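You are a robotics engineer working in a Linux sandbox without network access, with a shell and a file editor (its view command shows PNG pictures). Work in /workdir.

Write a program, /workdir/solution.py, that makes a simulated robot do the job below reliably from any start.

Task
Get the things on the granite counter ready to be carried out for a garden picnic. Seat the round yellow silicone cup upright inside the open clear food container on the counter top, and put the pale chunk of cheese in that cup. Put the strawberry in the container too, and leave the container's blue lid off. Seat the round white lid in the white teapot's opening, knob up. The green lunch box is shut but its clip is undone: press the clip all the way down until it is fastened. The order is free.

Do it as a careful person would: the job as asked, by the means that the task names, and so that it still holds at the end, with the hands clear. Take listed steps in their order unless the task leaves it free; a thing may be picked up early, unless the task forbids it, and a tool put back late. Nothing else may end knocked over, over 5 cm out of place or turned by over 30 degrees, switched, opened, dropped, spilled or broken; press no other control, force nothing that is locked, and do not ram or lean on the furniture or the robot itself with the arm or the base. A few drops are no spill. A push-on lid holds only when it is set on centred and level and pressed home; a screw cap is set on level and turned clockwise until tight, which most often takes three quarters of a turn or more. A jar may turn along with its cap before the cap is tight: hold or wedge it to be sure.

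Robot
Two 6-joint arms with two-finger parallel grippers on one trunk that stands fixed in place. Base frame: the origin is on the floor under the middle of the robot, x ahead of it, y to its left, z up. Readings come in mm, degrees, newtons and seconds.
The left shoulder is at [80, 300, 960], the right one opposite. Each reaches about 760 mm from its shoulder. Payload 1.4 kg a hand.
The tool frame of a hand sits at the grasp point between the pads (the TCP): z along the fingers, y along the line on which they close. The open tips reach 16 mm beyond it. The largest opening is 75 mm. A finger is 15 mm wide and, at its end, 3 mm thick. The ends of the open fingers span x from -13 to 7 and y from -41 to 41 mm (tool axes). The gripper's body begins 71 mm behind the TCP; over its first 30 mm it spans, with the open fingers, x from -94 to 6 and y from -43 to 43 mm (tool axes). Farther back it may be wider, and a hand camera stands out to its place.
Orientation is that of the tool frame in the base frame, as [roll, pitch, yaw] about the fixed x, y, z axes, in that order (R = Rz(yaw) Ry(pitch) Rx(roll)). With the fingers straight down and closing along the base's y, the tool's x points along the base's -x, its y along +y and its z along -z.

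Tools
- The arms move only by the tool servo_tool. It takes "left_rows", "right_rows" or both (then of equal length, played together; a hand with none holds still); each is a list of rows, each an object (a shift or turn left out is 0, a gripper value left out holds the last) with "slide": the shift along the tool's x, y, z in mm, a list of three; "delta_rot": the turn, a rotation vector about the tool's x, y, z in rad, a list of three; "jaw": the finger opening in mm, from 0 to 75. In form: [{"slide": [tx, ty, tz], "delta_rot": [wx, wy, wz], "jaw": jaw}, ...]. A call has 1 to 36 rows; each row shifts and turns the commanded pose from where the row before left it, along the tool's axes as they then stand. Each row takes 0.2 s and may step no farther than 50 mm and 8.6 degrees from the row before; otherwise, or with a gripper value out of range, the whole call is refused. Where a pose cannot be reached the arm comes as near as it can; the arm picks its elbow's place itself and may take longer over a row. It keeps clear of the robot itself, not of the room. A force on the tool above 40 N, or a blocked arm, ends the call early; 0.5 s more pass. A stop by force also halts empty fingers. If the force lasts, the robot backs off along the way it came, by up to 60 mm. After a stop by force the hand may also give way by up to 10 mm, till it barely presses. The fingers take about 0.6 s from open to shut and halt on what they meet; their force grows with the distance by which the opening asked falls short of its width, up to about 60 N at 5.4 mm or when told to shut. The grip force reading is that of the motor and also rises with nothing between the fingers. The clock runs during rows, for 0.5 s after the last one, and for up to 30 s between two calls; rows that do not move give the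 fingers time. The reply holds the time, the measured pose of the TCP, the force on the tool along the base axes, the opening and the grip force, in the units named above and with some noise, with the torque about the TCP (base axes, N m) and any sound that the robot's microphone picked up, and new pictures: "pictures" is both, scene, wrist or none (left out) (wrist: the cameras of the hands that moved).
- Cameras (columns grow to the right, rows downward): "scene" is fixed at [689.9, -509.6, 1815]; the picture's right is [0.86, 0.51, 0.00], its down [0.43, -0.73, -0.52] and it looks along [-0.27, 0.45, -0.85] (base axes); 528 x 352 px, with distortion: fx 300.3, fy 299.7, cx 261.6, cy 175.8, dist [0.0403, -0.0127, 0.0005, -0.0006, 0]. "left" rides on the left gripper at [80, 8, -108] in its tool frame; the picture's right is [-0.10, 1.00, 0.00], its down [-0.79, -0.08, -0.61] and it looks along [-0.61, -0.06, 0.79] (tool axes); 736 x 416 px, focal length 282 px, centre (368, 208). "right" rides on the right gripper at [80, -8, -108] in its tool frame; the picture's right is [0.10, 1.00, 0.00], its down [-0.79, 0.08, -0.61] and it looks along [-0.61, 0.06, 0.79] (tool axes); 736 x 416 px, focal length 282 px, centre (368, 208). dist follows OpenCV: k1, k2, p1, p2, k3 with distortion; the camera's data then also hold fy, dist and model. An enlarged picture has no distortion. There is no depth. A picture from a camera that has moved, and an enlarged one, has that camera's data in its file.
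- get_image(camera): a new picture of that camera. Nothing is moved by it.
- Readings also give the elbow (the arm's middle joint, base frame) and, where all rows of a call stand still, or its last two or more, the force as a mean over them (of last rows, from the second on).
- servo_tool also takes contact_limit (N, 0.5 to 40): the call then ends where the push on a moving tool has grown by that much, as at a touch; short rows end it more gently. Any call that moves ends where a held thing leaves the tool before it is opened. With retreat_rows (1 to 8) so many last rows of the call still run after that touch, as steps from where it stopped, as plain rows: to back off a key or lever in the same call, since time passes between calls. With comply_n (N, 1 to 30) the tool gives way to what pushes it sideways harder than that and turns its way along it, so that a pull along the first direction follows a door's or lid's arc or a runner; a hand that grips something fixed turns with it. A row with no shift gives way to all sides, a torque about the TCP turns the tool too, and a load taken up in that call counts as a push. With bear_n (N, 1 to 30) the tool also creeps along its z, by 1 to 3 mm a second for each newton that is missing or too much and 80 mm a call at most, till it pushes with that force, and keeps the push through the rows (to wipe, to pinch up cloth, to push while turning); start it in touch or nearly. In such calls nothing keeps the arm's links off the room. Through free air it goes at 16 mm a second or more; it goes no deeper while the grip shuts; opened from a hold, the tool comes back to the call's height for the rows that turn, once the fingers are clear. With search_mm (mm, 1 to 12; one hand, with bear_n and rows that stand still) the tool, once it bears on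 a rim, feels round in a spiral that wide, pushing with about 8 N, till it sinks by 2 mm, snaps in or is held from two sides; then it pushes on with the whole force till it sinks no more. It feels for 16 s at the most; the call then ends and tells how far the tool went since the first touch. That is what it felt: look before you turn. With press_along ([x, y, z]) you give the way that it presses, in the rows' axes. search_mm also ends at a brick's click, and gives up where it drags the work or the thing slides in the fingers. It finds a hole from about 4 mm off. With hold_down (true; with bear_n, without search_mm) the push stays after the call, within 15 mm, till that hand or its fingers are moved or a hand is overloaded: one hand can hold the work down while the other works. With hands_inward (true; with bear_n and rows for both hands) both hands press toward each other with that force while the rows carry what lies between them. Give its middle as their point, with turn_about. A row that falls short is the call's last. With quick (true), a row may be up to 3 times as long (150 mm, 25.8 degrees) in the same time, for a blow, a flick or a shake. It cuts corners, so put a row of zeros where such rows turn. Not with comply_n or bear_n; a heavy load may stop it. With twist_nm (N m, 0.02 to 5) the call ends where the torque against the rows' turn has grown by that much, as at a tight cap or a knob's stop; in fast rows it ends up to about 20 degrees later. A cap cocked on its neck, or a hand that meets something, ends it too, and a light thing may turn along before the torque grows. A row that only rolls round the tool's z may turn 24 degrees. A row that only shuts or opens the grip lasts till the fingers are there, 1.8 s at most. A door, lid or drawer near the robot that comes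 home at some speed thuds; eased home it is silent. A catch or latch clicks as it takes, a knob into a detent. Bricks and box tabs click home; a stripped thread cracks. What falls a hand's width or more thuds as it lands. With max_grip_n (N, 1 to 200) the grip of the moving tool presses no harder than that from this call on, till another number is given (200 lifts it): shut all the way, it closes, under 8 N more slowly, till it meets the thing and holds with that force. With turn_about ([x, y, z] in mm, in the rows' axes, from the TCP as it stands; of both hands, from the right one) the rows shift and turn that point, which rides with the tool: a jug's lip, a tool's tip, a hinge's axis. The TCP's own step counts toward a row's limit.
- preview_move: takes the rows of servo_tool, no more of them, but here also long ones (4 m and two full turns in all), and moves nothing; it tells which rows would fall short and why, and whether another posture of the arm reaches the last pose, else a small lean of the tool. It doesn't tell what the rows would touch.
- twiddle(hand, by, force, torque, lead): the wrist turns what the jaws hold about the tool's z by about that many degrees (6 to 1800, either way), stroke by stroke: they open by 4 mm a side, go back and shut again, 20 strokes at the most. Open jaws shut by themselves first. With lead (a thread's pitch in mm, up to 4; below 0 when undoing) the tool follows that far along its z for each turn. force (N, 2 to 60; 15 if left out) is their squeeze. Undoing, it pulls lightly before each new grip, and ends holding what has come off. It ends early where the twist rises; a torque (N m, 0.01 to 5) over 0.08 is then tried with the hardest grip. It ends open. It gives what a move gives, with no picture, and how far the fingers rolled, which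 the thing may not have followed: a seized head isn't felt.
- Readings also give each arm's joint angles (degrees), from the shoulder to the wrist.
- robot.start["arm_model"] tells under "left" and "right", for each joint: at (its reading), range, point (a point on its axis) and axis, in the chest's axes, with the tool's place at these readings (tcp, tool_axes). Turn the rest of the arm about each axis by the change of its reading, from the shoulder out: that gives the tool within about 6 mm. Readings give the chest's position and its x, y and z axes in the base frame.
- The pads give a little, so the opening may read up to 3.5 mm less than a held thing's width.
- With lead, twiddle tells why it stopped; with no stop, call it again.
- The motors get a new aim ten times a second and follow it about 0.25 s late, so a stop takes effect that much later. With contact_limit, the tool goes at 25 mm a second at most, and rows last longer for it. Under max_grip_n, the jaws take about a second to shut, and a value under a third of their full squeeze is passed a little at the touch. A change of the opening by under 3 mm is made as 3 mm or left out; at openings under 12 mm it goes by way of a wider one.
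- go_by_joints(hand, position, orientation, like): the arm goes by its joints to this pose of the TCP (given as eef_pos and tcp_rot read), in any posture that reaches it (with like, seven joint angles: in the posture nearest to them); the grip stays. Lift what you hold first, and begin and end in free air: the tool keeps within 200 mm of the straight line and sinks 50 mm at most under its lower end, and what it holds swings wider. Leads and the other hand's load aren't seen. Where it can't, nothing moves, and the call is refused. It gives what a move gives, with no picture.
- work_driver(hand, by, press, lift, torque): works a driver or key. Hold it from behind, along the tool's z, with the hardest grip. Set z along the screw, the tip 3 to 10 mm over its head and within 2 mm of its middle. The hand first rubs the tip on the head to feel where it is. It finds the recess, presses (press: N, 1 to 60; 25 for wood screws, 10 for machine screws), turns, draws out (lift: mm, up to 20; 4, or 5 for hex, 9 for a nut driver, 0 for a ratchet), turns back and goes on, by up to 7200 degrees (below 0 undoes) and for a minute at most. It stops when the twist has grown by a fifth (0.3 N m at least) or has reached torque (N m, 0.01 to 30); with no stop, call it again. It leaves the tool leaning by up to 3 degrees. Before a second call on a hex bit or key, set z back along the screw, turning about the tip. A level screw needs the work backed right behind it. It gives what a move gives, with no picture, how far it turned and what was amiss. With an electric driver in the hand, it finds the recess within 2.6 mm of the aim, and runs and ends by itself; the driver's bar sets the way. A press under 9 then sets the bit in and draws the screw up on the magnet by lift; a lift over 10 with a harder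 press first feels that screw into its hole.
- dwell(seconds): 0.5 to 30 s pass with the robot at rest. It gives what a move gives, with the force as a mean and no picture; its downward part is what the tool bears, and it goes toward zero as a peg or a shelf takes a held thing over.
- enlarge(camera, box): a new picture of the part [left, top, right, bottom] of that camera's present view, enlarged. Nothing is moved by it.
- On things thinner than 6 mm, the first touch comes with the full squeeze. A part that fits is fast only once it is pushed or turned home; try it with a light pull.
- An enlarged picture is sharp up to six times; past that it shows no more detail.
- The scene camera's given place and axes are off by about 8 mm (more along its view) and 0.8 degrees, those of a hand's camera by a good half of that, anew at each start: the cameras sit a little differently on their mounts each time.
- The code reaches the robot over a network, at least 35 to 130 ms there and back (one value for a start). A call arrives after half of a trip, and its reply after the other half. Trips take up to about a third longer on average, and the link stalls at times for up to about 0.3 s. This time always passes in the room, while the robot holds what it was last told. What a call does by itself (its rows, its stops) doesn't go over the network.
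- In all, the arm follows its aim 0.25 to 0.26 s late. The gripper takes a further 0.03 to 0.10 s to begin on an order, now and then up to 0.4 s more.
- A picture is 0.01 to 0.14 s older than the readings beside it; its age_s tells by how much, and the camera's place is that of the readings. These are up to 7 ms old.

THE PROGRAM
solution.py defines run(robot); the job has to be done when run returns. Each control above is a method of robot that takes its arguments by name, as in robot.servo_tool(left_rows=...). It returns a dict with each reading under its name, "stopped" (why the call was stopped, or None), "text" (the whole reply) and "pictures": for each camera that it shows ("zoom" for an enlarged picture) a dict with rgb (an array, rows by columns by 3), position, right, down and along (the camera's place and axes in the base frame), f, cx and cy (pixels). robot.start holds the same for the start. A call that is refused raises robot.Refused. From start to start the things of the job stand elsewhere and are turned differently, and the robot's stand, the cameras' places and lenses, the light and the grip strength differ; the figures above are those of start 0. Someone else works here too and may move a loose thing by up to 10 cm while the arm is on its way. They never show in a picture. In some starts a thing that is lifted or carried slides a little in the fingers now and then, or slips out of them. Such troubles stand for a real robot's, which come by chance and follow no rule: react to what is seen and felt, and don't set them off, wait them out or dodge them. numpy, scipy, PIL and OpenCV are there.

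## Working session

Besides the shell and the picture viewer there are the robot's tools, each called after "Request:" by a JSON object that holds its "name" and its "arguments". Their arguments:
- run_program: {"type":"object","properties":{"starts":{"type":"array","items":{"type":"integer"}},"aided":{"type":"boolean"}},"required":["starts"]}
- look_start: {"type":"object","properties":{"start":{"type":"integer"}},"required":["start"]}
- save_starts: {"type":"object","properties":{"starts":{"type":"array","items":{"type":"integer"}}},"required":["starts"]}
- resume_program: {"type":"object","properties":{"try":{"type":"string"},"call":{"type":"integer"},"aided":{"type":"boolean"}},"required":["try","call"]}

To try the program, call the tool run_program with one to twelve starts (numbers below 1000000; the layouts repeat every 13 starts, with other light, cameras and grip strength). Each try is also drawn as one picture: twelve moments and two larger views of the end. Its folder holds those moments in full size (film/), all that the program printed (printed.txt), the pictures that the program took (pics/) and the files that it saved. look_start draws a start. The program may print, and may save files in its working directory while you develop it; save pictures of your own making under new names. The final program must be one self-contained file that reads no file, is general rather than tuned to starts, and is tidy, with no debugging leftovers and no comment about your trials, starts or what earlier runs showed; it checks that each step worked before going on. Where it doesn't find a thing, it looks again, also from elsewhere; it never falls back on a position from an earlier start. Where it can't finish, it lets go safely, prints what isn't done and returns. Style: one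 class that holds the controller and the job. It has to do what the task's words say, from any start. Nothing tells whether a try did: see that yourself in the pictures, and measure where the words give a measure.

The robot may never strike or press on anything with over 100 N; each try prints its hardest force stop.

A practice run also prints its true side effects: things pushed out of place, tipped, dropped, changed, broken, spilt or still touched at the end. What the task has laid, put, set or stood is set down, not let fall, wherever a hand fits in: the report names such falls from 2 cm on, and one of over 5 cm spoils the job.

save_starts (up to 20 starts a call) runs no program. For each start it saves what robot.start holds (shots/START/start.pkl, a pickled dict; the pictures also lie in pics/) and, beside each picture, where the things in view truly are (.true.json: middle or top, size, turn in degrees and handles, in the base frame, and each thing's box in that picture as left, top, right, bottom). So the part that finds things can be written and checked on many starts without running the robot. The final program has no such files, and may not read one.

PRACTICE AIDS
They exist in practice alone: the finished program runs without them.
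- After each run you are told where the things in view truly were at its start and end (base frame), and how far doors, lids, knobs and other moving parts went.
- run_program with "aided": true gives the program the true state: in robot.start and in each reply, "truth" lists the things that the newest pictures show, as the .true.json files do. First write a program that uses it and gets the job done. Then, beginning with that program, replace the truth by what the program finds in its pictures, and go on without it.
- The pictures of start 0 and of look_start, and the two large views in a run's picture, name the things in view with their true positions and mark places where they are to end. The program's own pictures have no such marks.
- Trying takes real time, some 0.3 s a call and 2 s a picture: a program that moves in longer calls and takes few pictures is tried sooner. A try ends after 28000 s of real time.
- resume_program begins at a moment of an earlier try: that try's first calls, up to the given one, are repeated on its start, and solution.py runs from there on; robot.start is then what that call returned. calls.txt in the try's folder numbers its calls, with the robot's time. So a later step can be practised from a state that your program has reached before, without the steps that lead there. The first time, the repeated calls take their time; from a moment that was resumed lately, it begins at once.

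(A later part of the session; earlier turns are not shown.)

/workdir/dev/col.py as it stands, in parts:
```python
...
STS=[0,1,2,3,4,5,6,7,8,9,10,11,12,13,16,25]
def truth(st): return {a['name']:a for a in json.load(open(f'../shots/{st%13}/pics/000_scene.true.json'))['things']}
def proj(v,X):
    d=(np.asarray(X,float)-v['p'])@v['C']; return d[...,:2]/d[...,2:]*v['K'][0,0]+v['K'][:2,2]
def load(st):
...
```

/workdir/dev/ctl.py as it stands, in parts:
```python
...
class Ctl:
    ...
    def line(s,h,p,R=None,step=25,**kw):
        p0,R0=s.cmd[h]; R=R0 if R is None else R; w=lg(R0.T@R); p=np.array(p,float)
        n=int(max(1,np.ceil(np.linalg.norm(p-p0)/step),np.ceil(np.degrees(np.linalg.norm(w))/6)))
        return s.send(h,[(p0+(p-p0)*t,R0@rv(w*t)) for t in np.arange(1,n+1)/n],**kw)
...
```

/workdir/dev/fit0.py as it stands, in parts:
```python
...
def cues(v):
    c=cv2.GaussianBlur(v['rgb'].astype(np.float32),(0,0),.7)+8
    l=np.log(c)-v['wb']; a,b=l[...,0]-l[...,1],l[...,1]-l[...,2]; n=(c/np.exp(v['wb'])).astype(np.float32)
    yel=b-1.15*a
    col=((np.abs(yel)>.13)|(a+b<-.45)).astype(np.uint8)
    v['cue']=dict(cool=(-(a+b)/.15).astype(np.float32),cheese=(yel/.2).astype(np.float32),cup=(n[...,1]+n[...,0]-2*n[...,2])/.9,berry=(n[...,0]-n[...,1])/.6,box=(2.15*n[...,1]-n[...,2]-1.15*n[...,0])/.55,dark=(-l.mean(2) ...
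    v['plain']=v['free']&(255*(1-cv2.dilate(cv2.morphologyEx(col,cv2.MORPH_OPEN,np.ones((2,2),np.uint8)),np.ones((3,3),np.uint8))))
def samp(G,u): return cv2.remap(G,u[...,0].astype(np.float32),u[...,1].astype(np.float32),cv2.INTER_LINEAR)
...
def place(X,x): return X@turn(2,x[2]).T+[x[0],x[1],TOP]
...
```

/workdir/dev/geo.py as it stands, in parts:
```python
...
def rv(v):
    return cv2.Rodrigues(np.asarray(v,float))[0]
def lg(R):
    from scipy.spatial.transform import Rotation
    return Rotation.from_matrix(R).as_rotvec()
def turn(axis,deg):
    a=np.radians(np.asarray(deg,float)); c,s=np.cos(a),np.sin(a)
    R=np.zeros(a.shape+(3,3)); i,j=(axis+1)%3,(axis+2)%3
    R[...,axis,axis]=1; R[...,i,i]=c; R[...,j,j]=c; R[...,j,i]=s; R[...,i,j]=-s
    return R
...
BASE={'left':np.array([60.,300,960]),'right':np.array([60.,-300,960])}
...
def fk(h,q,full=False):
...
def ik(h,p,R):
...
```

View /workdir/dev/t.png

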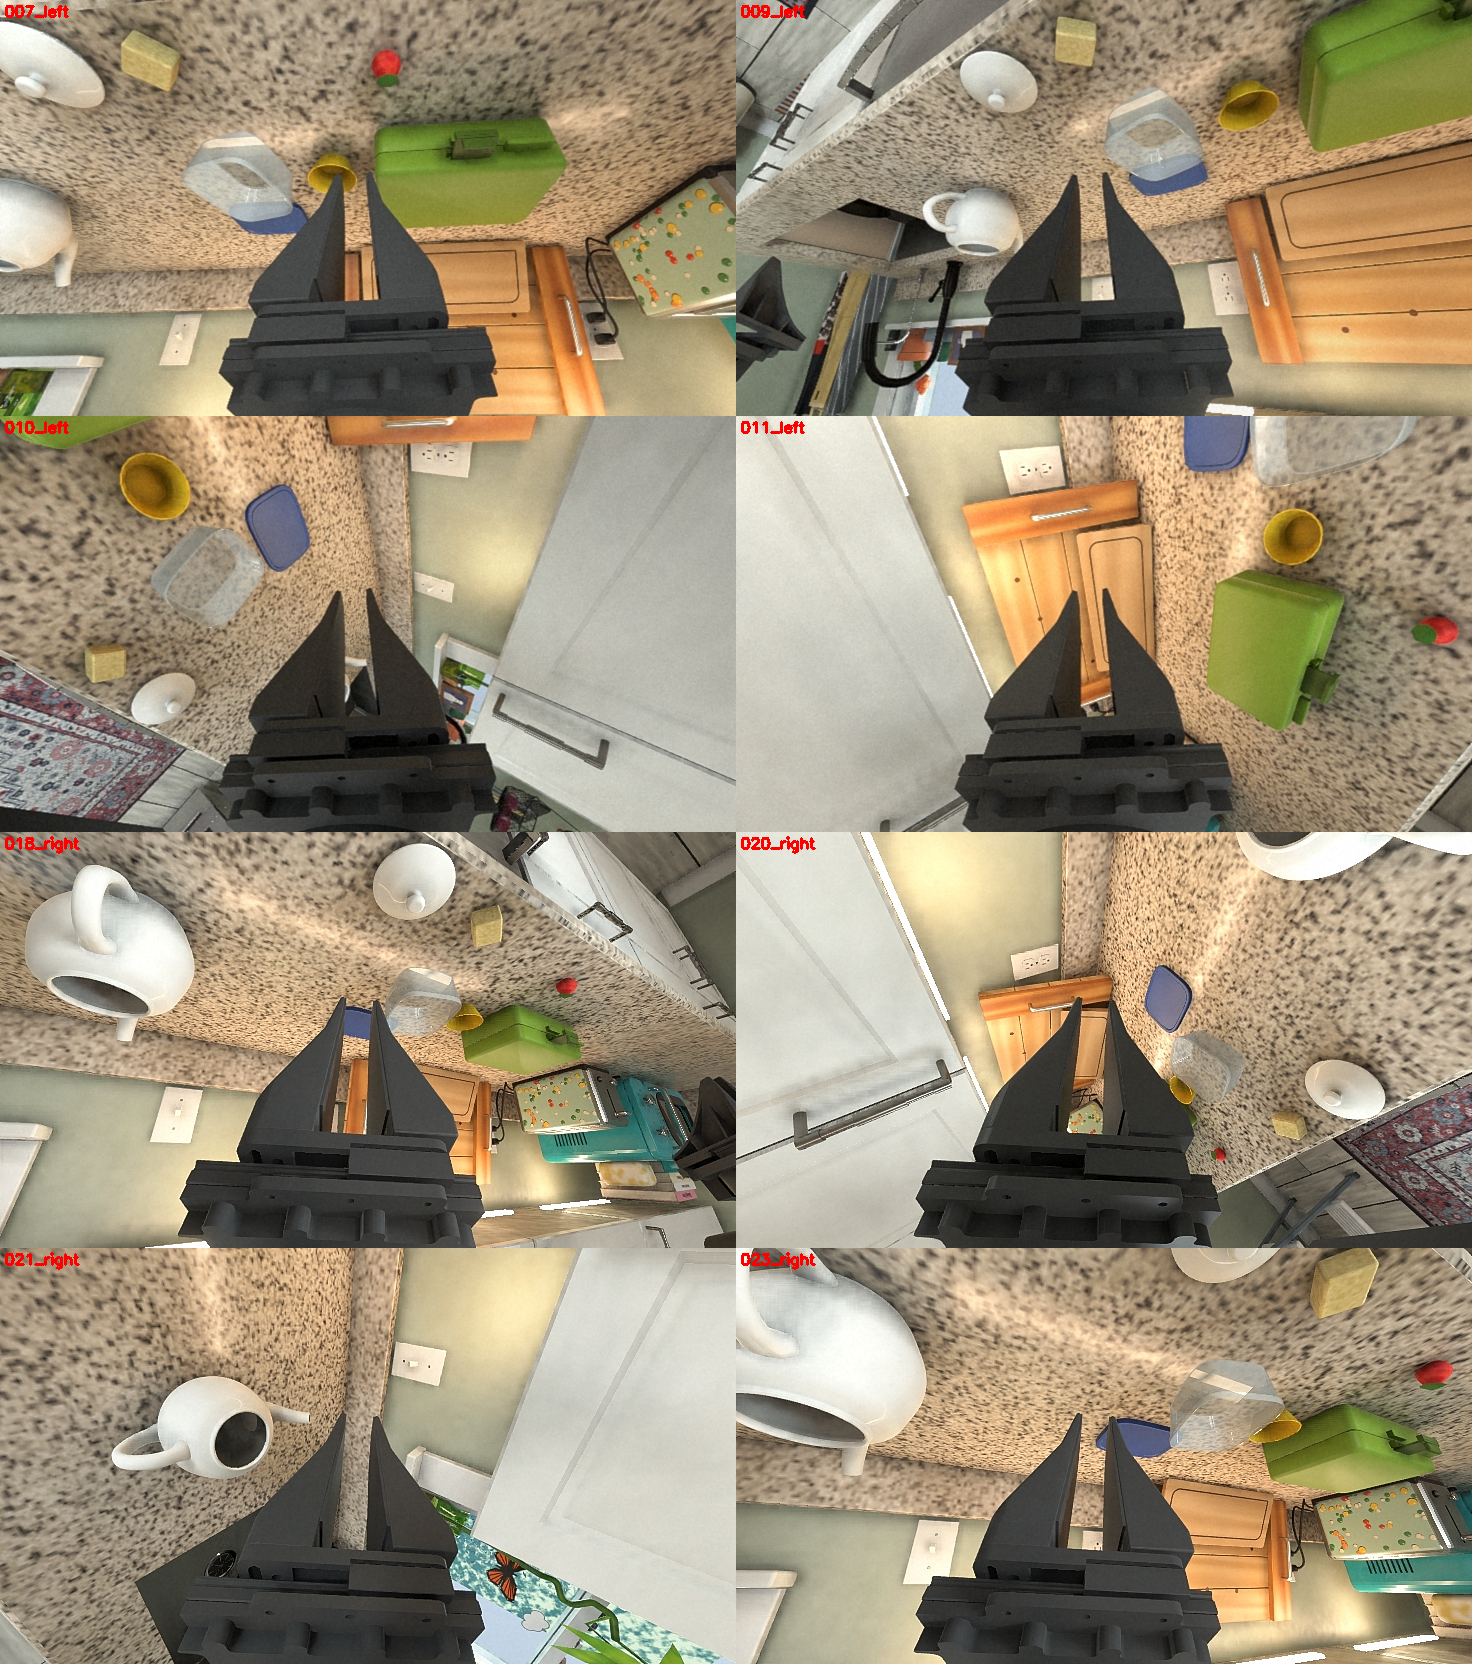

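```bash
cd /workdir/dev; cat > dq.py <<'E'
import pickle
from geo import *
from scipy import optimize as op
np.set_printoptions(suppress=True,precision=1,linewidth=170)
D=pickle.load(open('truepose.pkl','rb'))
for st in list(D)[:8]:
    for h in BASE:
        print(st,h)
        for v in D[st]:
            if v['h']!=h: continue
            R=v['C']@v['mount'][1].T; p=v['p']-R@v['mount'][0]
            q,_=ik(h,p,R)
            print('  ',v['q'],'dq',q-v['q'],'dp',p-v['read'][0],'dr',np.degrees(lg(R@v['read'][1].T)))
E
python3 dq.py | head -120
```

```text
0 left
   [-5.  11.4 62.7 85.8 -0.1 -0.1] dq [ 0.4 -0.5  0.1  0.3 -0.6 -4.8] dp [-2.6  0.7  2.2] dr [-1.1 -0.   5.1]
   [-29.8  14.9  52.2  86.1   0.    0.1] dq [ 0.  -1.1  1.1  0.3 -0.9 -5. ] dp [-5.7  2.3  1.2] dr [-1.1  0.9  4.9]
   [-49.8  21.7  45.   86.4   0.1   0.3] dq [-0.3 -1.2  1.5 -0.  -1.3 -5.2] dp [-5.3  2.4  0.3] dr [-0.5  1.1  4.9]
   [14.9 15.6 51.8 85.9 -0.2 -0.2] dq [ 0.6 -0.1 -0.3  0.5 -0.1 -4.7] dp [-1.6 -0.1  1.3] dr [-2.  -0.4  4.8]
   [-14.9  25.   25.4  74.9  -0.2  89.5] dq [ 0.1 -2.6  3.7 -1.4 -1.  -5.3] dp [-8.6  5.5  0.3] dr [-3.8  0.6  3.9]
   [-39.4  26.1  22.5  76.2   0.5  90. ] dq [-0.8 -3.5  5.9 -2.3 -2.  -5.3] dp [-7.8  4.8 -2.3] dr [-2.4  2.1  3.9]
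   [-10.2  27.6  19.3  78.   -0.1 -89.6] dq [ 0.2 -4.3  7.5 -3.5  0.1 -4.9] dp [-3.1  1.9  4.5] dr [-4.1  0.5  2.9]
   [-19.7  40.6  33.2  71.1   0.   -0.4] dq [ 0.1 -1.1  1.3 -0.  -0.8 -5.1] dp [-4.   0.3  2.2] dr [-2.1  0.9  4.7]
   [-19.9  44.5  25.   52.6  -0.2  -0.2] dq [ 0.1 -1.7  2.6 -0.4 -0.7 -5.1] dp [-5.   0.6  1.3] dr [-3.5  1.7  3.4]
   [-34.7  31.1  49.2  69.9 -19.6  29.7] dq [-0.2 -0.8  0.8 -0.  -1.2 -5.3] dp [-5.   0.8  0.7] dr [-2.2 -0.6  4.7]
0 right
   [ 4.8 11.4 62.4 86.  -0.3 -0.1] dq [-0.6 -0.5 -0.4  0.7 -0.2  6.6] dp [-3.2  1.7  4.2] dr [ 2.5  0.  -6.8]
   [30.  14.7 52.2 86.2 -0.2 -0.1] dq [ 0.1 -0.8  0.1  0.6  0.4  7.2] dp [-6.5  2.   3.3] dr [ 2.6  1.4 -6.5]
   [50.  21.9 44.5 86.6 -0.1 -0.1] dq [ 0.6 -1.   1.   0.1  0.7  7.5] dp [-8.6  1.3  1.7] dr [ 1.7  2.2 -6.5]
   [-15.2  15.6  51.7  85.9  -0.1   0. ] dq [-1.1  0.1 -1.   0.8 -0.7  6.4] dp [-1.3  0.3  3.2] dr [ 3.3 -0.9 -6.5]
   [ 15.   23.9  27.8  73.5   0.  -89.6] dq [-0.3 -2.1  2.3 -0.5  0.2  7.2] dp [-10.1  -5.1  -0. ] dr [ 5.7  1.1 -4.6]
   [ 39.7  24.8  25.5  74.6  -0.4 -90.1] dq [ 0.6 -2.5  3.6 -1.2  1.   7.3] dp [-8.9 -4.4 -2.7] dr [ 4.2  3.5 -4.5]
   [10.1 25.1 24.9 75.  -0.1 89.6] dq [-0.2 -2.9  4.1 -1.7 -0.5  6.8] dp [-3.9 -1.5  8.9] dr [ 5.9  0.5 -3.7]
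   [ 34.8  29.5  49.7  70.2  19.7 -29.9] dq [ 0.2 -1.3  1.6 -0.3  0.5  7.6] dp [-8.2  0.9 -0.5] dr [ 4.1 -0.3 -6.2]
1 left
   [-5.  11.1 63.8 85.1  0.3  0.1] dq [-0.1 -0.4 -0.4  0.6 -0.2  0. ] dp [-2.9  0.4  3.5] dr [ 0.2 -0.2 -0. ]
   [-30.1  14.3  53.5  85.4   0.3  -0.2] dq [-0.8 -0.  -0.7  0.9 -0.9 -0.4] dp [-3.6 -0.8  2.7] dr [ 0.6 -0.2  0. ]
   [-15.   25.6  23.2  76.4   0.   89.8] dq [-0.8 -1.   0.6  0.2 -1.4 -0.3] dp [-6.  -0.8  3.9] dr [ 0.5 -0.3  0.5]
   [-10.1  25.3  24.6  75.3   0.2 -89.6] dq [-0.3 -1.6  1.9 -0.7  0.1  0.2] dp [-5.1 -1.6  3.3] dr [ 0.  -0.4 -0.5]
   [-24.8  31.1  42.5  79.7  -0.1  -0.4] dq [-0.3 -0.1 -0.6  0.9 -0.7 -0.2] dp [-2.6  0.6  2.6] dr [ 0.6 -0.1  0.2]
1 right
   [ 5.  11.5 62.8 85.7  0.   0.4] dq [-0.4  1.8 -2.7  2.9 -0.8 -1.9] dp [-2.4 -1.6  0.1] dr [-0.   2.1  1.7]
   [30.1 14.  53.7 85.3  0.1  0.3] dq [-0.7  1.7 -2.6  3.1 -0.8 -2.3] dp [-1.5 -5.2 -1.8] dr [-1.4  1.9  1.7]
   [ 15.2  23.5  27.7  73.7   0.1 -89.5] dq [ 0.   2.1 -3.4  3.4 -0.3 -1.9] dp [-0.3  0.9 -6.4] dr [-1.8  1.6  1.3]
   [10.2 24.8 25.2 74.7 -0.1 89.3] dq [-0.4  2.5 -4.3  3.7 -1.5 -2.2] dp [-2.7  0.3 -7.4] dr [-1.2  1.7  2. ]
   [24.8 30.8 42.8 79.4 -0.2  0.1] dq [-0.6  2.7 -4.7  4.3 -0.8 -2.1] dp [-1.3 -5.  -1.9] dr [-1.1  2.   1.6]
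2 left
   [-5.2 11.8 61.9 86.1 -0.1 -0.4] dq [ 0.7  1.5 -2.2  2.6  1.6  1.8] dp [-2.9  1.1 -0.3] dr [-0.8  2.  -1.5]
   [-30.4  14.5  52.6  86.   -0.2  -0.5] dq [ 0.8  1.3 -1.8  2.7  1.4  2.1] dp [-2.6  4.6 -2.5] dr [ 0.8  2.1 -1.6]
   [-15.1  25.6  23.3  76.3  -0.2  89.5] dq [ 0.3  1.3 -1.6  2.7  1.3  1.7] dp [-0.6 -1.1 -9.1] dr [ 1.2  2.1 -1.7]
   [-10.3  25.1  24.9  75.3  -0.1 -89.6] dq [ 0.5  2.2 -3.7  3.6  1.9  2.1] dp [-3.8 -1.1 -8.1] dr [ 0.9  2.  -2.3]
   [-24.7  31.8  41.3  80.4   0.4   0. ] dq [ 0.8  2.2 -4.   3.6  1.2  1.8] dp [-1.   4.5 -0.8] dr [ 0.4  1.7 -1.4]
2 right
   [ 5.  11.8 62.1 86.2 -0.2 -0.1] dq [ 1.2 -1.9  1.6 -1.3  1.6 -4.1] dp [-2.2 -1.1  4.3] dr [-2.8 -1.9  4.4]
   [30.  15.2 51.5 86.3 -0.2 -0.1] dq [ 2.4 -1.4  1.2 -1.2  2.5 -3.5] dp [-3.4  3.6  4.3] dr [-2.6 -3.1  4.2]
   [ 15.6  23.7  27.6  74.1   0.4 -89.6] dq [ 2.1 -4.5  6.8 -4.2  3.  -3.9] dp [-7.8  7.  11.5] dr [-4.2 -3.1  1.9]
   [10.2 27.  21.4 77.2 -0.  89.7] dq [ 1.3 -6.3 10.7 -6.1  1.2 -4.9] dp [-10.5   5.1   2.7] dr [-4.3 -2.6  3.1]
   [24.8 30.7 43.4 78.9 -0.1  0.1] dq [ 1.5 -1.8  2.2 -1.9  2.2 -3.6] dp [-1.5  2.4  5. ] dr [-2.6 -2.9  3.7]
3 left
   [-4.9 11.5 62.4 85.6 -0.1 -0.2] dq [ 0.5  4.  -4.9  5.3  1.   1.3] dp [-2.3  1.4 -3.6] dr [-0.2  4.4 -1. ]
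   [-30.   14.4  52.7  85.7  -0.2  -0.2] dq [ 1.3  3.7 -4.6  5.6  1.2  2.1] dp [-1.5  8.1 -6.2] dr [ 2.1  4.1 -1.1]
   [-50.   21.3  45.4  85.8  -0.1  -0.2] dq [ 1.8  3.  -3.9  5.6  1.1  2.7] dp [ 2.1 13.8 -7.4] dr [ 3.6  3.  -1.1]
   [15.3 15.9 51.2 85.4  0.2  0.4] dq [-0.4  4.6 -5.9  5.8  0.9  0.4] dp [-0.6 -5.2 -6.9] dr [-1.8  4.2 -1.2]
   [-14.8  24.7  25.5  74.8  -0.2  89.8] dq [ 0.7  5.7 -8.9  7.4  1.   1.2] dp [  2.3   2.3 -18.1] dr [ 1.4  4.  -0.8]
   [-39.8  25.   26.   74.4   0.1  89.8] dq [ 1.2  3.3 -4.5  5.5  1.3  1.8] dp [  3.1   5.1 -17.9] dr [ 3.3  2.9 -1. ]
   [-10.1  25.2  24.4  75.2  -0.  -89.6] dq [ 0.7  5.7 -8.9  7.4  1.9  1.4] dp [ -0.4   0.4 -18.3] dr [ 0.7  4.1 -1.6]
   [-19.7  40.1  33.5  71.    0.1  -0.1] dq [  0.8  10.8 -19.7  13.5   1.1   1.5] dp [ -3.3   6.9 -10.8] dr [ 1.5  4.4 -1. ]
   [-20.   44.2  26.7  51.5  -0.2  -0. ] dq [  0.8   7.5 -12.9  10.3   1.5   1.4] dp [ -2.6   6.4 -20.2] dr [ 1.9  4.4 -1.2]
   [-34.7  31.   48.5  70.  -19.4  29.8] dq [ 1.1  4.2 -7.2  6.1  1.   1.8] dp [ 3.   6.9 -3.2] dr [ 2.   3.1 -0.9]
3 right
   [ 4.8 11.8 62.1 84.8 -0.   0.2] dq [ 0.4  5.4 -6.4  6.5  0.9 -1.7] dp [-1.3 -1.8 -6.1] dr [-1.9  5.5  1.7]
   [30.  14.8 51.8 84.4 -0.1  0.3] dq [-0.7  5.8 -7.   7.1  1.1 -3.1] dp [  2.8  -9.7 -10.6] dr [-5.   4.   1.6]
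   [50.  21.8 44.6 84.   0.   0.2] dq [-1.4  6.  -7.6  7.9  1.  -4. ] dp [  8.7 -14.3 -13.2] dr [-6.5  2.1  1.7]
   [-15.   15.8  51.5  84.5  -0.   -0.4] dq [ 1.5  5.6 -7.   7.1  0.9 -0.9] dp [-1.3  6.4 -9.8] dr [0.2 5.9 1.8]
   [ 15.   24.1  26.2  74.    0.3 -89.3] dq [  0.3   8.2 -12.2   9.7   1.7  -2.3] dp [  5.2  -0.9 -25.3] dr [-4.3  4.9  0.3]
   [ 39.6  25.7  24.6  75.7  -0.1 -89.7] dq [-0.4  5.9 -8.3  7.5  1.4 -3.3] dp [  6.8  -4.1 -21. ] dr [-5.9  1.8  0.5]
   [10.3 25.9 24.  75.6  0.  89.6] dq [ 0.2  4.5 -5.5  5.6  0.3 -2.5] dp [  1.2   1.5 -23.9] dr [-2.9  4.1  1.6]
   [ 34.8  29.8  50.   69.9  19.8 -29.6] dq [-0.8  6.9 -9.8  8.6  1.2 -3. ] dp [  5.1  -9.9 -10. ] dr [-5.7  4.2  1.2]
4 left
   [-4.9 11.5 63.2 85.3  0.   0. ] dq [-1.5  0.2 -1.   0.9 -3.6 -0.4] dp [-0.9  1.2  3. ] dr [ 3.2 -0.2  0.1]
   [-29.9  14.6  53.   85.4   0.2  -0.2] dq [-1.5  0.9 -2.   1.2 -3.7 -0.4] dp [0.8 0.4 3. ] dr [ 2.7 -1.5  0.5]
   [-15.3  26.2  23.3  75.9  -0.1  89.7] dq [-1.8  0.7 -1.8  1.  -4.3 -0.2] dp [-3.2 -1.9  4.2] dr [ 2.2 -0.8  1.8]
   [-10.1  24.5  26.5  74.5   0.1 -89.8] dq [-1.5  0.9 -2.3  1.5 -3.2  0.2] dp [-1.4 -3.   0.5] dr [ 2.  -0.3  1. ]
   [-24.7  30.7  43.3  79.1   0.1   0. ] dq [-1.3  1.3 -3.   1.9 -3.5 -0.2] dp [ 0.7 -0.2  3.1] dr [ 2.8 -1.1  0.5]
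4 right
   [ 4.8 11.8 62.8 85.4  0.   0.1] dq [ 0.8  1.9 -2.7  2.6  2.4 -0.5] dp [-0.6 -2.6  0.3] dr [-2.6  1.6  0.6]
   [29.5 15.6 50.2 86.9 -0.2 -0.1] dq [ 0.6  2.1 -3.4  3.1  2.6 -0.9] dp [ 0.4 -4.4 -0.6] dr [-3.3  0.3  0.3]
   [ 15.1  23.1  28.1  73.8   0.1 -89.8] dq [ 1.1  2.7 -4.7  3.6  2.8 -0.5] dp [-0.6  0.8 -4. ] dr [-2.4  1.1 -0.9]
   [10.  24.8 25.4 74.6 -0.1 89.7] dq [  0.9   6.1 -11.6   7.2   1.8  -0.8] dp [ 0.3  2.  -6.7] dr [-2.   1.4 -0.2]
   [24.6 31.4 42.6 79.6 -0.   0.2] dq [ 0.5  3.2 -5.8  4.4  2.4 -0.7] dp [ 0.5 -3.5 -0.5] dr [-3.   0.7  0.1]
5 left
   [-5.4 11.8 61.9 86.  -0.2 -0.3] dq [ 2.3  1.2 -2.   2.2  4.5 -0.4] dp [-2.6  0.1  1.4] dr [-4.3  1.8  1.2]
   [-29.8  14.4  52.7  85.7   0.2  -0.1] dq [ 2.1  0.8 -1.4  2.3  4.2 -0.4] dp [-4.   2.7 -0.5] dr [-2.6  3.4  0.5]
   [-15.3  24.8  25.1  75.2  -0.1  89.7] dq [ 1.6  1.5 -2.7  2.8  4.1 -0.7] dp [-1.1  1.5 -6.9] dr [-2.5  2.2 -1.3]
   [-10.1  25.4  24.5  75.4   0.1 -89.7] dq [ 2.   1.6 -3.1  2.7  5.3 -0.3] dp [-3.5  2.3 -0.2] dr [-3.1  1.7 -2.1]
   [-24.8  31.7  41.7  80.    0.   -0.3] dq [ 2.1  1.4 -2.7  2.9  4.3 -0.4] dp [-2.2  5.  -0.1] dr [-3.   3.1  0.7]
5 right
   [ 5.3 12.3 61.2 86.   0.2  0.5] dq [-0.1  4.1 -5.2  5.3  1.   0.2] dp [-1.9 -3.6 -2.9] dr [-1.3  4.1 -0.6]
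   [30.1 14.7 52.  85.9  0.3  0.6] dq [-0.9  3.5 -4.7  5.6  0.8 -0.7] dp [ -0.6 -10.5  -5.2] dr [-3.1  3.3 -0.6]
   [ 15.5  24.7  25.2  75.    0.4 -89.7] dq [  0.    6.9 -11.4   8.7   1.    0.4] dp [  1.3  -2.2 -16.9] dr [-1.4  4.  -1. ]
   [10.3 24.8 25.4 75.   0.2 89.8] dq [ -0.1   7.  -11.6   8.7   0.3   0.3] dp [  2.6  -1.1 -17.3] dr [-0.7  4.1 -0.5]
   [24.7 31.9 41.9 79.9 -0.  -0.1] dq [ -0.5   6.2 -10.2   8.6   1.   -0.2] dp [-1.5 -8.5 -5.9] dr [-2.8  3.7 -0.8]
6 left
   [-4.7 11.7 62.4 85.8  0.1  0.1] dq [-0.1  2.3 -3.   3.7 -1.4 -4.9] dp [-3.8  0.2 -1.3] dr [-0.   2.9  5. ]
   [-29.7  14.4  52.5  85.9   0.1  -0.1] dq [ 0.6  2.  -2.8  3.8 -1.1 -4.2] dp [-2.9  6.2 -3. ] dr [0.8 3.  4.9]
   [-15.3  23.9  26.3  74.3  -0.1  89.7] dq [-0.1  2.8 -4.5  4.7 -1.3 -4.9] dp [ -3.6   4.4 -13.9] dr [-2.3  3.7  3.9]
   [-10.   24.6  26.6  74.4   0.3 -89.6] dq [ 0.1  2.2 -3.5  3.8 -0.8 -4.6] dp [ 1.2  2.9 -6.6] dr [-2.8  3.   3.5]
   [-24.7  31.1  43.1  79.4   0.   -0.3] dq [ 0.5  3.3 -5.5  5.3 -1.2 -4.5] dp [-2.8  5.4 -3.1] dr [0.6 3.1 5. ]
6 right
   [ 5.2 12.  61.7 86.4 -0.1  0.2] dq [ 0.2 -0.1 -0.4  0.3  0.8  0.8] dp [-0.8 -0.7  2.3] dr [-0.5 -0.3 -0.8]
   [29.6 15.2 51.5 86.4 -0.2 -0. ] dq [ 0.4 -0.1 -0.5  0.5  1.1  0.9] dp [-1.5 -0.8  2.3] dr [-0.4 -0.3 -0.9]
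   [ 15.4  24.9  25.3  75.2   0.1 -89.7] dq [ 0.8 -1.6  2.4 -1.1  1.5  1.1] dp [-4.4  1.2  1.7] dr [ 0.1 -0.3 -1. ]
   [10.2 24.8 25.6 74.9 -0.1 89.8] dq [ 0.3 -1.6  2.5 -1.1  0.5  0.7] dp [-3.   0.9  2. ] dr [ 0.3 -0.2 -0.4]
   [25.  31.8 41.7 80.2 -0.1  0. ] dq [ 0.3 -0.  -0.5  0.5  1.   1. ] dp [-1.1 -0.4  2.1] dr [-0.5 -0.2 -1. ]
7 left
   [-4.9 11.4 62.4 85.9  0.2  0.1] dq [ 0.1 -0.9  0.1 -0.2  0.4 -1.4] dp [-1.9 -1.5  4.4] dr [-0.9 -0.9  1.2]
   [-30.   14.2  53.   85.9   0.1   0. ] dq [-0.7 -0.6 -0.1 -0.1 -0.3 -1.9] dp [-3.6 -3.8  4.1] dr [-0.9 -0.4  1.1]
   [-15.1  24.2  26.4  74.2  -0.   89.9] dq [-0.6 -2.3  3.1 -1.8 -0.6 -1.5] dp [-5.9 -1.8  5.1] dr [-1.2 -0.8  0.7]
   [-10.2  25.2  24.5  75.4  -0.  -89.6] dq [-0.  -3.   4.2 -2.5  0.7 -1. ] dp [-5.6 -1.5  7.3] dr [-1.4 -1.  -0.1]
   [-24.8  30.8  42.8  79.    0.1  -0.3] dq [-0.2 -1.   0.9 -0.6 -0.  -1.6] dp [-2.3 -2.   3.9] dr [-1.  -0.4  1.2]
7 right
   [ 4.8 11.4 62.6 86.  -0.1  0.1] dq [-0.4  0.9 -1.7  2.1  0.5  2.4] dp [-2.9 -2.2  1.4] dr [ 0.3  1.3 -2.8]
   [29.6 15.2 51.3 86.4 -0.1 -0. ] dq [-0.6  0.8 -1.7  2.3  0.4  2.3] dp [-2.7 -5.1  0.5] dr [-0.1  1.6 -2.8]
   [ 15.   25.4  23.8  76.   -0.1 -89.8] dq [ 0.1  0.3 -0.8  1.6  0.9  2.8] dp [-4.3 -3.3 -4.3] dr [ 1.4  1.5 -2.3]
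   [10.4 25.5 23.2 75.9  0.1 89.7] dq [-0.3  0.6 -1.4  1.8 -0.4  2.3] dp [-1.4 -1.7 -1.1] dr [ 1.9  1.4 -1.3]
   [24.7 31.5 42.2 79.7 -0.2  0.4] dq [-0.4  1.6 -3.1  3.1  0.6  2.5] dp [-2.1 -4.1  0.4] dr [-0.1  1.6 -2.9]
```

```bash
cd /workdir/dev; cat > dq.py <<'E'
import pickle
from geo import *
from scipy import optimize as op
np.set_printoptions(suppress=True,precision=1,linewidth=170)
D=pickle.load(open('truepose.pkl','rb'))
S=[]
for st in D:
    for h in BASE:
        L=[v for v in D[st] if v['h']==h]
        R=np.array([v['C']@v['mount'][1].T for v in L]); p=np.array([v['p']-r@v['mount'][0] for v,r in zip(L,R)])
        S.append((st,h,np.array([v['q'] for v in L]),p,R))
def lever(h,q):
    p,R,s,e,w,c=fk(h,q,True); A=turn(2,q[:,0]); com=c+R@np.array([30,0,70.])
    return np.c_[((com-s)*A[...,0]).sum(1)/400,((com-e)*A[...,0]).sum(1)/300,((com-w)*A[...,0]).sum(1)/100,((com-c)*A[...,1]).sum(1)/40]
def model(h,q,x,g,use):
    l=lever(h,q); dq=x[:6]+np.c_[0*l[:,0],l*g[:4],0*l[:,0]]
    p,R=fk(h,q+dq)
    if 't' in use: p=p+R@x[6:9]
    if 'r' in use: R=R@rv(np.radians(x[9:12]))
    if 'b' in use: p=p+x[12:15]
    if 'B' in use: Q=rv(np.radians(x[15:18])); p=(p-BASE[h])@Q.T+BASE[h]; R=Q@R
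    return p,R
def res(s,x,g,use):
    p,R=model(s[1],s[2],x,g,use); return np.c_[p-s[3],np.degrees(lg(R@s[4].swapaxes(1,2)))*3]
for use in ('','t','r','b','tr','tb','trb','trbB'):
  for g in (np.zeros(4),):
    X=[];E=[]
    for s in S:
        o=op.least_squares(lambda x:np.r_[res(s,x,g,use).ravel(),x/20],np.zeros(18)); X.append(o.x); E.append(res(s,o.x,g,use))
    big=[e for e in E if len(e)>5]
    print(use,'rms',np.sqrt((np.vstack(E)**2).mean(0)),'big',np.sqrt((np.vstack(big)**2).mean(0)),'\n   mean',np.mean(X,0),'\n   sd  ',np.std(X,0))
E
python3 dq.py
```

```text
 rms [1.5 2.5 1.5 0.9 0.8 0.9] big [1.9 3.2 1.7 1.2 0.9 0.9] 
   mean [ 0.1  0.9 -1.6  1.9  0.3 -0.1  0.   0.   0.   0.   0.   0.   0.   0.   0.   0.   0.   0. ] 
   sd   [0.7 2.3 2.8 2.7 1.6 2.9 0.  0.  0.  0.  0.  0.  0.  0.  0.  0.  0.  0. ]
t rms [1.4 2.2 1.5 0.9 0.7 0.9] big [2.  2.9 1.6 1.2 0.9 0.9] 
   mean [ 0.1  0.7 -0.2  0.6  0.3 -0.1 -0.1 -0.  -5.4  0.   0.   0.   0.   0.   0.   0.   0.   0. ] 
   sd   [0.7 2.5 4.9 4.8 1.6 3.  0.7 0.9 9.4 0.  0.  0.  0.  0.  0.  0.  0.  0. ]
r rms [1.5 2.4 1.5 0.7 0.8 0.6] big [1.9 3.2 1.6 0.9 0.9 0.5] 
   mean [ 0.1  0.7 -1.3  1.7  0.3 -0.1  0.  -0.  -0.  -0.   0.3  0.   0.   0.   0.   0.   0.   0. ] 
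   sd   [0.7 2.3 2.6 2.6 1.5 3.  0.  0.  0.  0.1 0.2 1.2 0.  0.  0.  0.  0.  0. ]
b rms [0.7 1.  0.9 0.8 0.6 0.9] big [1.  1.  1.3 1.1 0.9 0.9] 
   mean [ 0.2  0.4 -1.7  2.4  0.4 -0.  -0.  -0.   0.  -0.   0.   0.   3.6 -0.3 -2.7  0.   0.   0. ] 
   sd   [ 0.5  0.6  0.9  2.8  1.5  3.1  0.   0.   0.   0.   0.   0.  10.1  2.8  2.9  0.   0.   0. ]
tr rms [1.4 2.2 1.4 0.7 0.6 0.6] big [2.  2.9 1.5 1.  0.8 0.5] 
   mean [ 0.1  0.6  0.2  0.2  0.3 -0.1  0.  -0.  -5.7 -0.   0.4 -0.   0.   0.   0.   0.   0.   0. ] 
   sd   [ 0.7  2.5  5.3  5.1  1.5  1.8  0.7  1.  10.5  0.1  0.1  1.2  0.   0.   0.   0.   0.   0. ]
tb rms [0.7 0.7 0.9 0.8 0.6 0.9] big [0.9 0.9 1.3 1.1 0.9 0.9] 
   mean [ 0.2  0.3 -0.8  1.7  0.4 -0.  -0.2  0.1 -2.2 -0.   0.  -0.   3.2 -0.3 -2.3  0.   0.   0. ] 
   sd   [ 0.5  0.6  1.1  2.8  1.5  3.1  0.4  0.7  2.6  0.   0.   0.  10.2  2.8  2.9  0.   0.   0. ]
trb rms [0.6 0.7 0.9 0.7 0.5 0.5] big [0.8 0.9 1.2 0.9 0.7 0.5] 
   mean [ 0.2  0.4 -1.6  2.1  0.4  0.  -0.   0.  -0.5 -0.   0.4 -0.   2.9 -0.3 -3.2  0.   0.   0. ] 
   sd   [ 0.5  0.5  1.   2.9  1.5  1.9  0.5  0.9  2.9  0.1  0.1  1.3 10.3  2.8  2.9  0.   0.   0. ]
trbB rms [0.5 0.5 0.7 0.3 0.4 0.4] big [0.7 0.6 0.9 0.5 0.6 0.4] 
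   mean [ 0.1  0.7 -0.9  1.8  0.4  0.   0.   0.  -2.6 -0.   0.3 -0.   4.9 -0.4 -4.  -0.  -0.7  0.1] 
   sd   [ 0.2  0.6  1.1  3.   1.5  1.9  0.6  0.9  2.9  0.1  0.1  1.3 10.4  3.6  3.3  0.4  0.4  0.2]
```

```bash
cd /workdir/dev; df -h /workdir | tail -1; cat > tp.py <<'E'
from fit0 import *
TP=pickle.load(open('truepose.pkl','rb'))
r,z=np.meshgrid(np.arange(-140,141.),np.arange(135,-1,-1.)); S=0;N=0; S2=0;N2=0
for st in STS:
    V=load(st); T=truth(st)['teapot']
    for v,t in zip(V,TP[st]):
        v['p'],v['C']=t['p'],t['C']; cues(v)
        X=place(np.dstack([r,0*r,z]),[*T['centre'][:2],T['yaw']])
        if ((X-v['p'])@v['C'][:,2]).min()<25: continue
        d=np.array(T['centre'])-v['p']; side=abs(np.sin(np.arctan2(d[1],d[0])-np.radians(T['yaw'])))
        u=proj(v,X); ok=(samp(v['free'],u)>250)*(side>.6)
        S=S+ok*np.clip(samp(v['cue']['cool'],u),0,1); N=N+ok
im=cv2.resize((255*S/(N+.01)).astype(np.uint8),None,fx=4,fy=4); im=cv2.cvtColor(im,8)
for x in range(-140,141,20): cv2.line(im,((x+140)*4+2,0),((x+140)*4+2,600),(0,0,160)); cv2.putText(im,str(x),((x+140)*4,12),0,.4,(0,255,255))
for y in range(0,140,20): cv2.line(im,(0,(135-y)*4+2),(1200,(135-y)*4+2),(0,0,160)); cv2.putText(im,str(y),(0,(135-y)*4),0,.4,(0,255,255))
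cv2.imwrite('t.png',im)
E
python3 tp.py
```

```text
/dev/vda        252G  2.5G   79G   4% /
```

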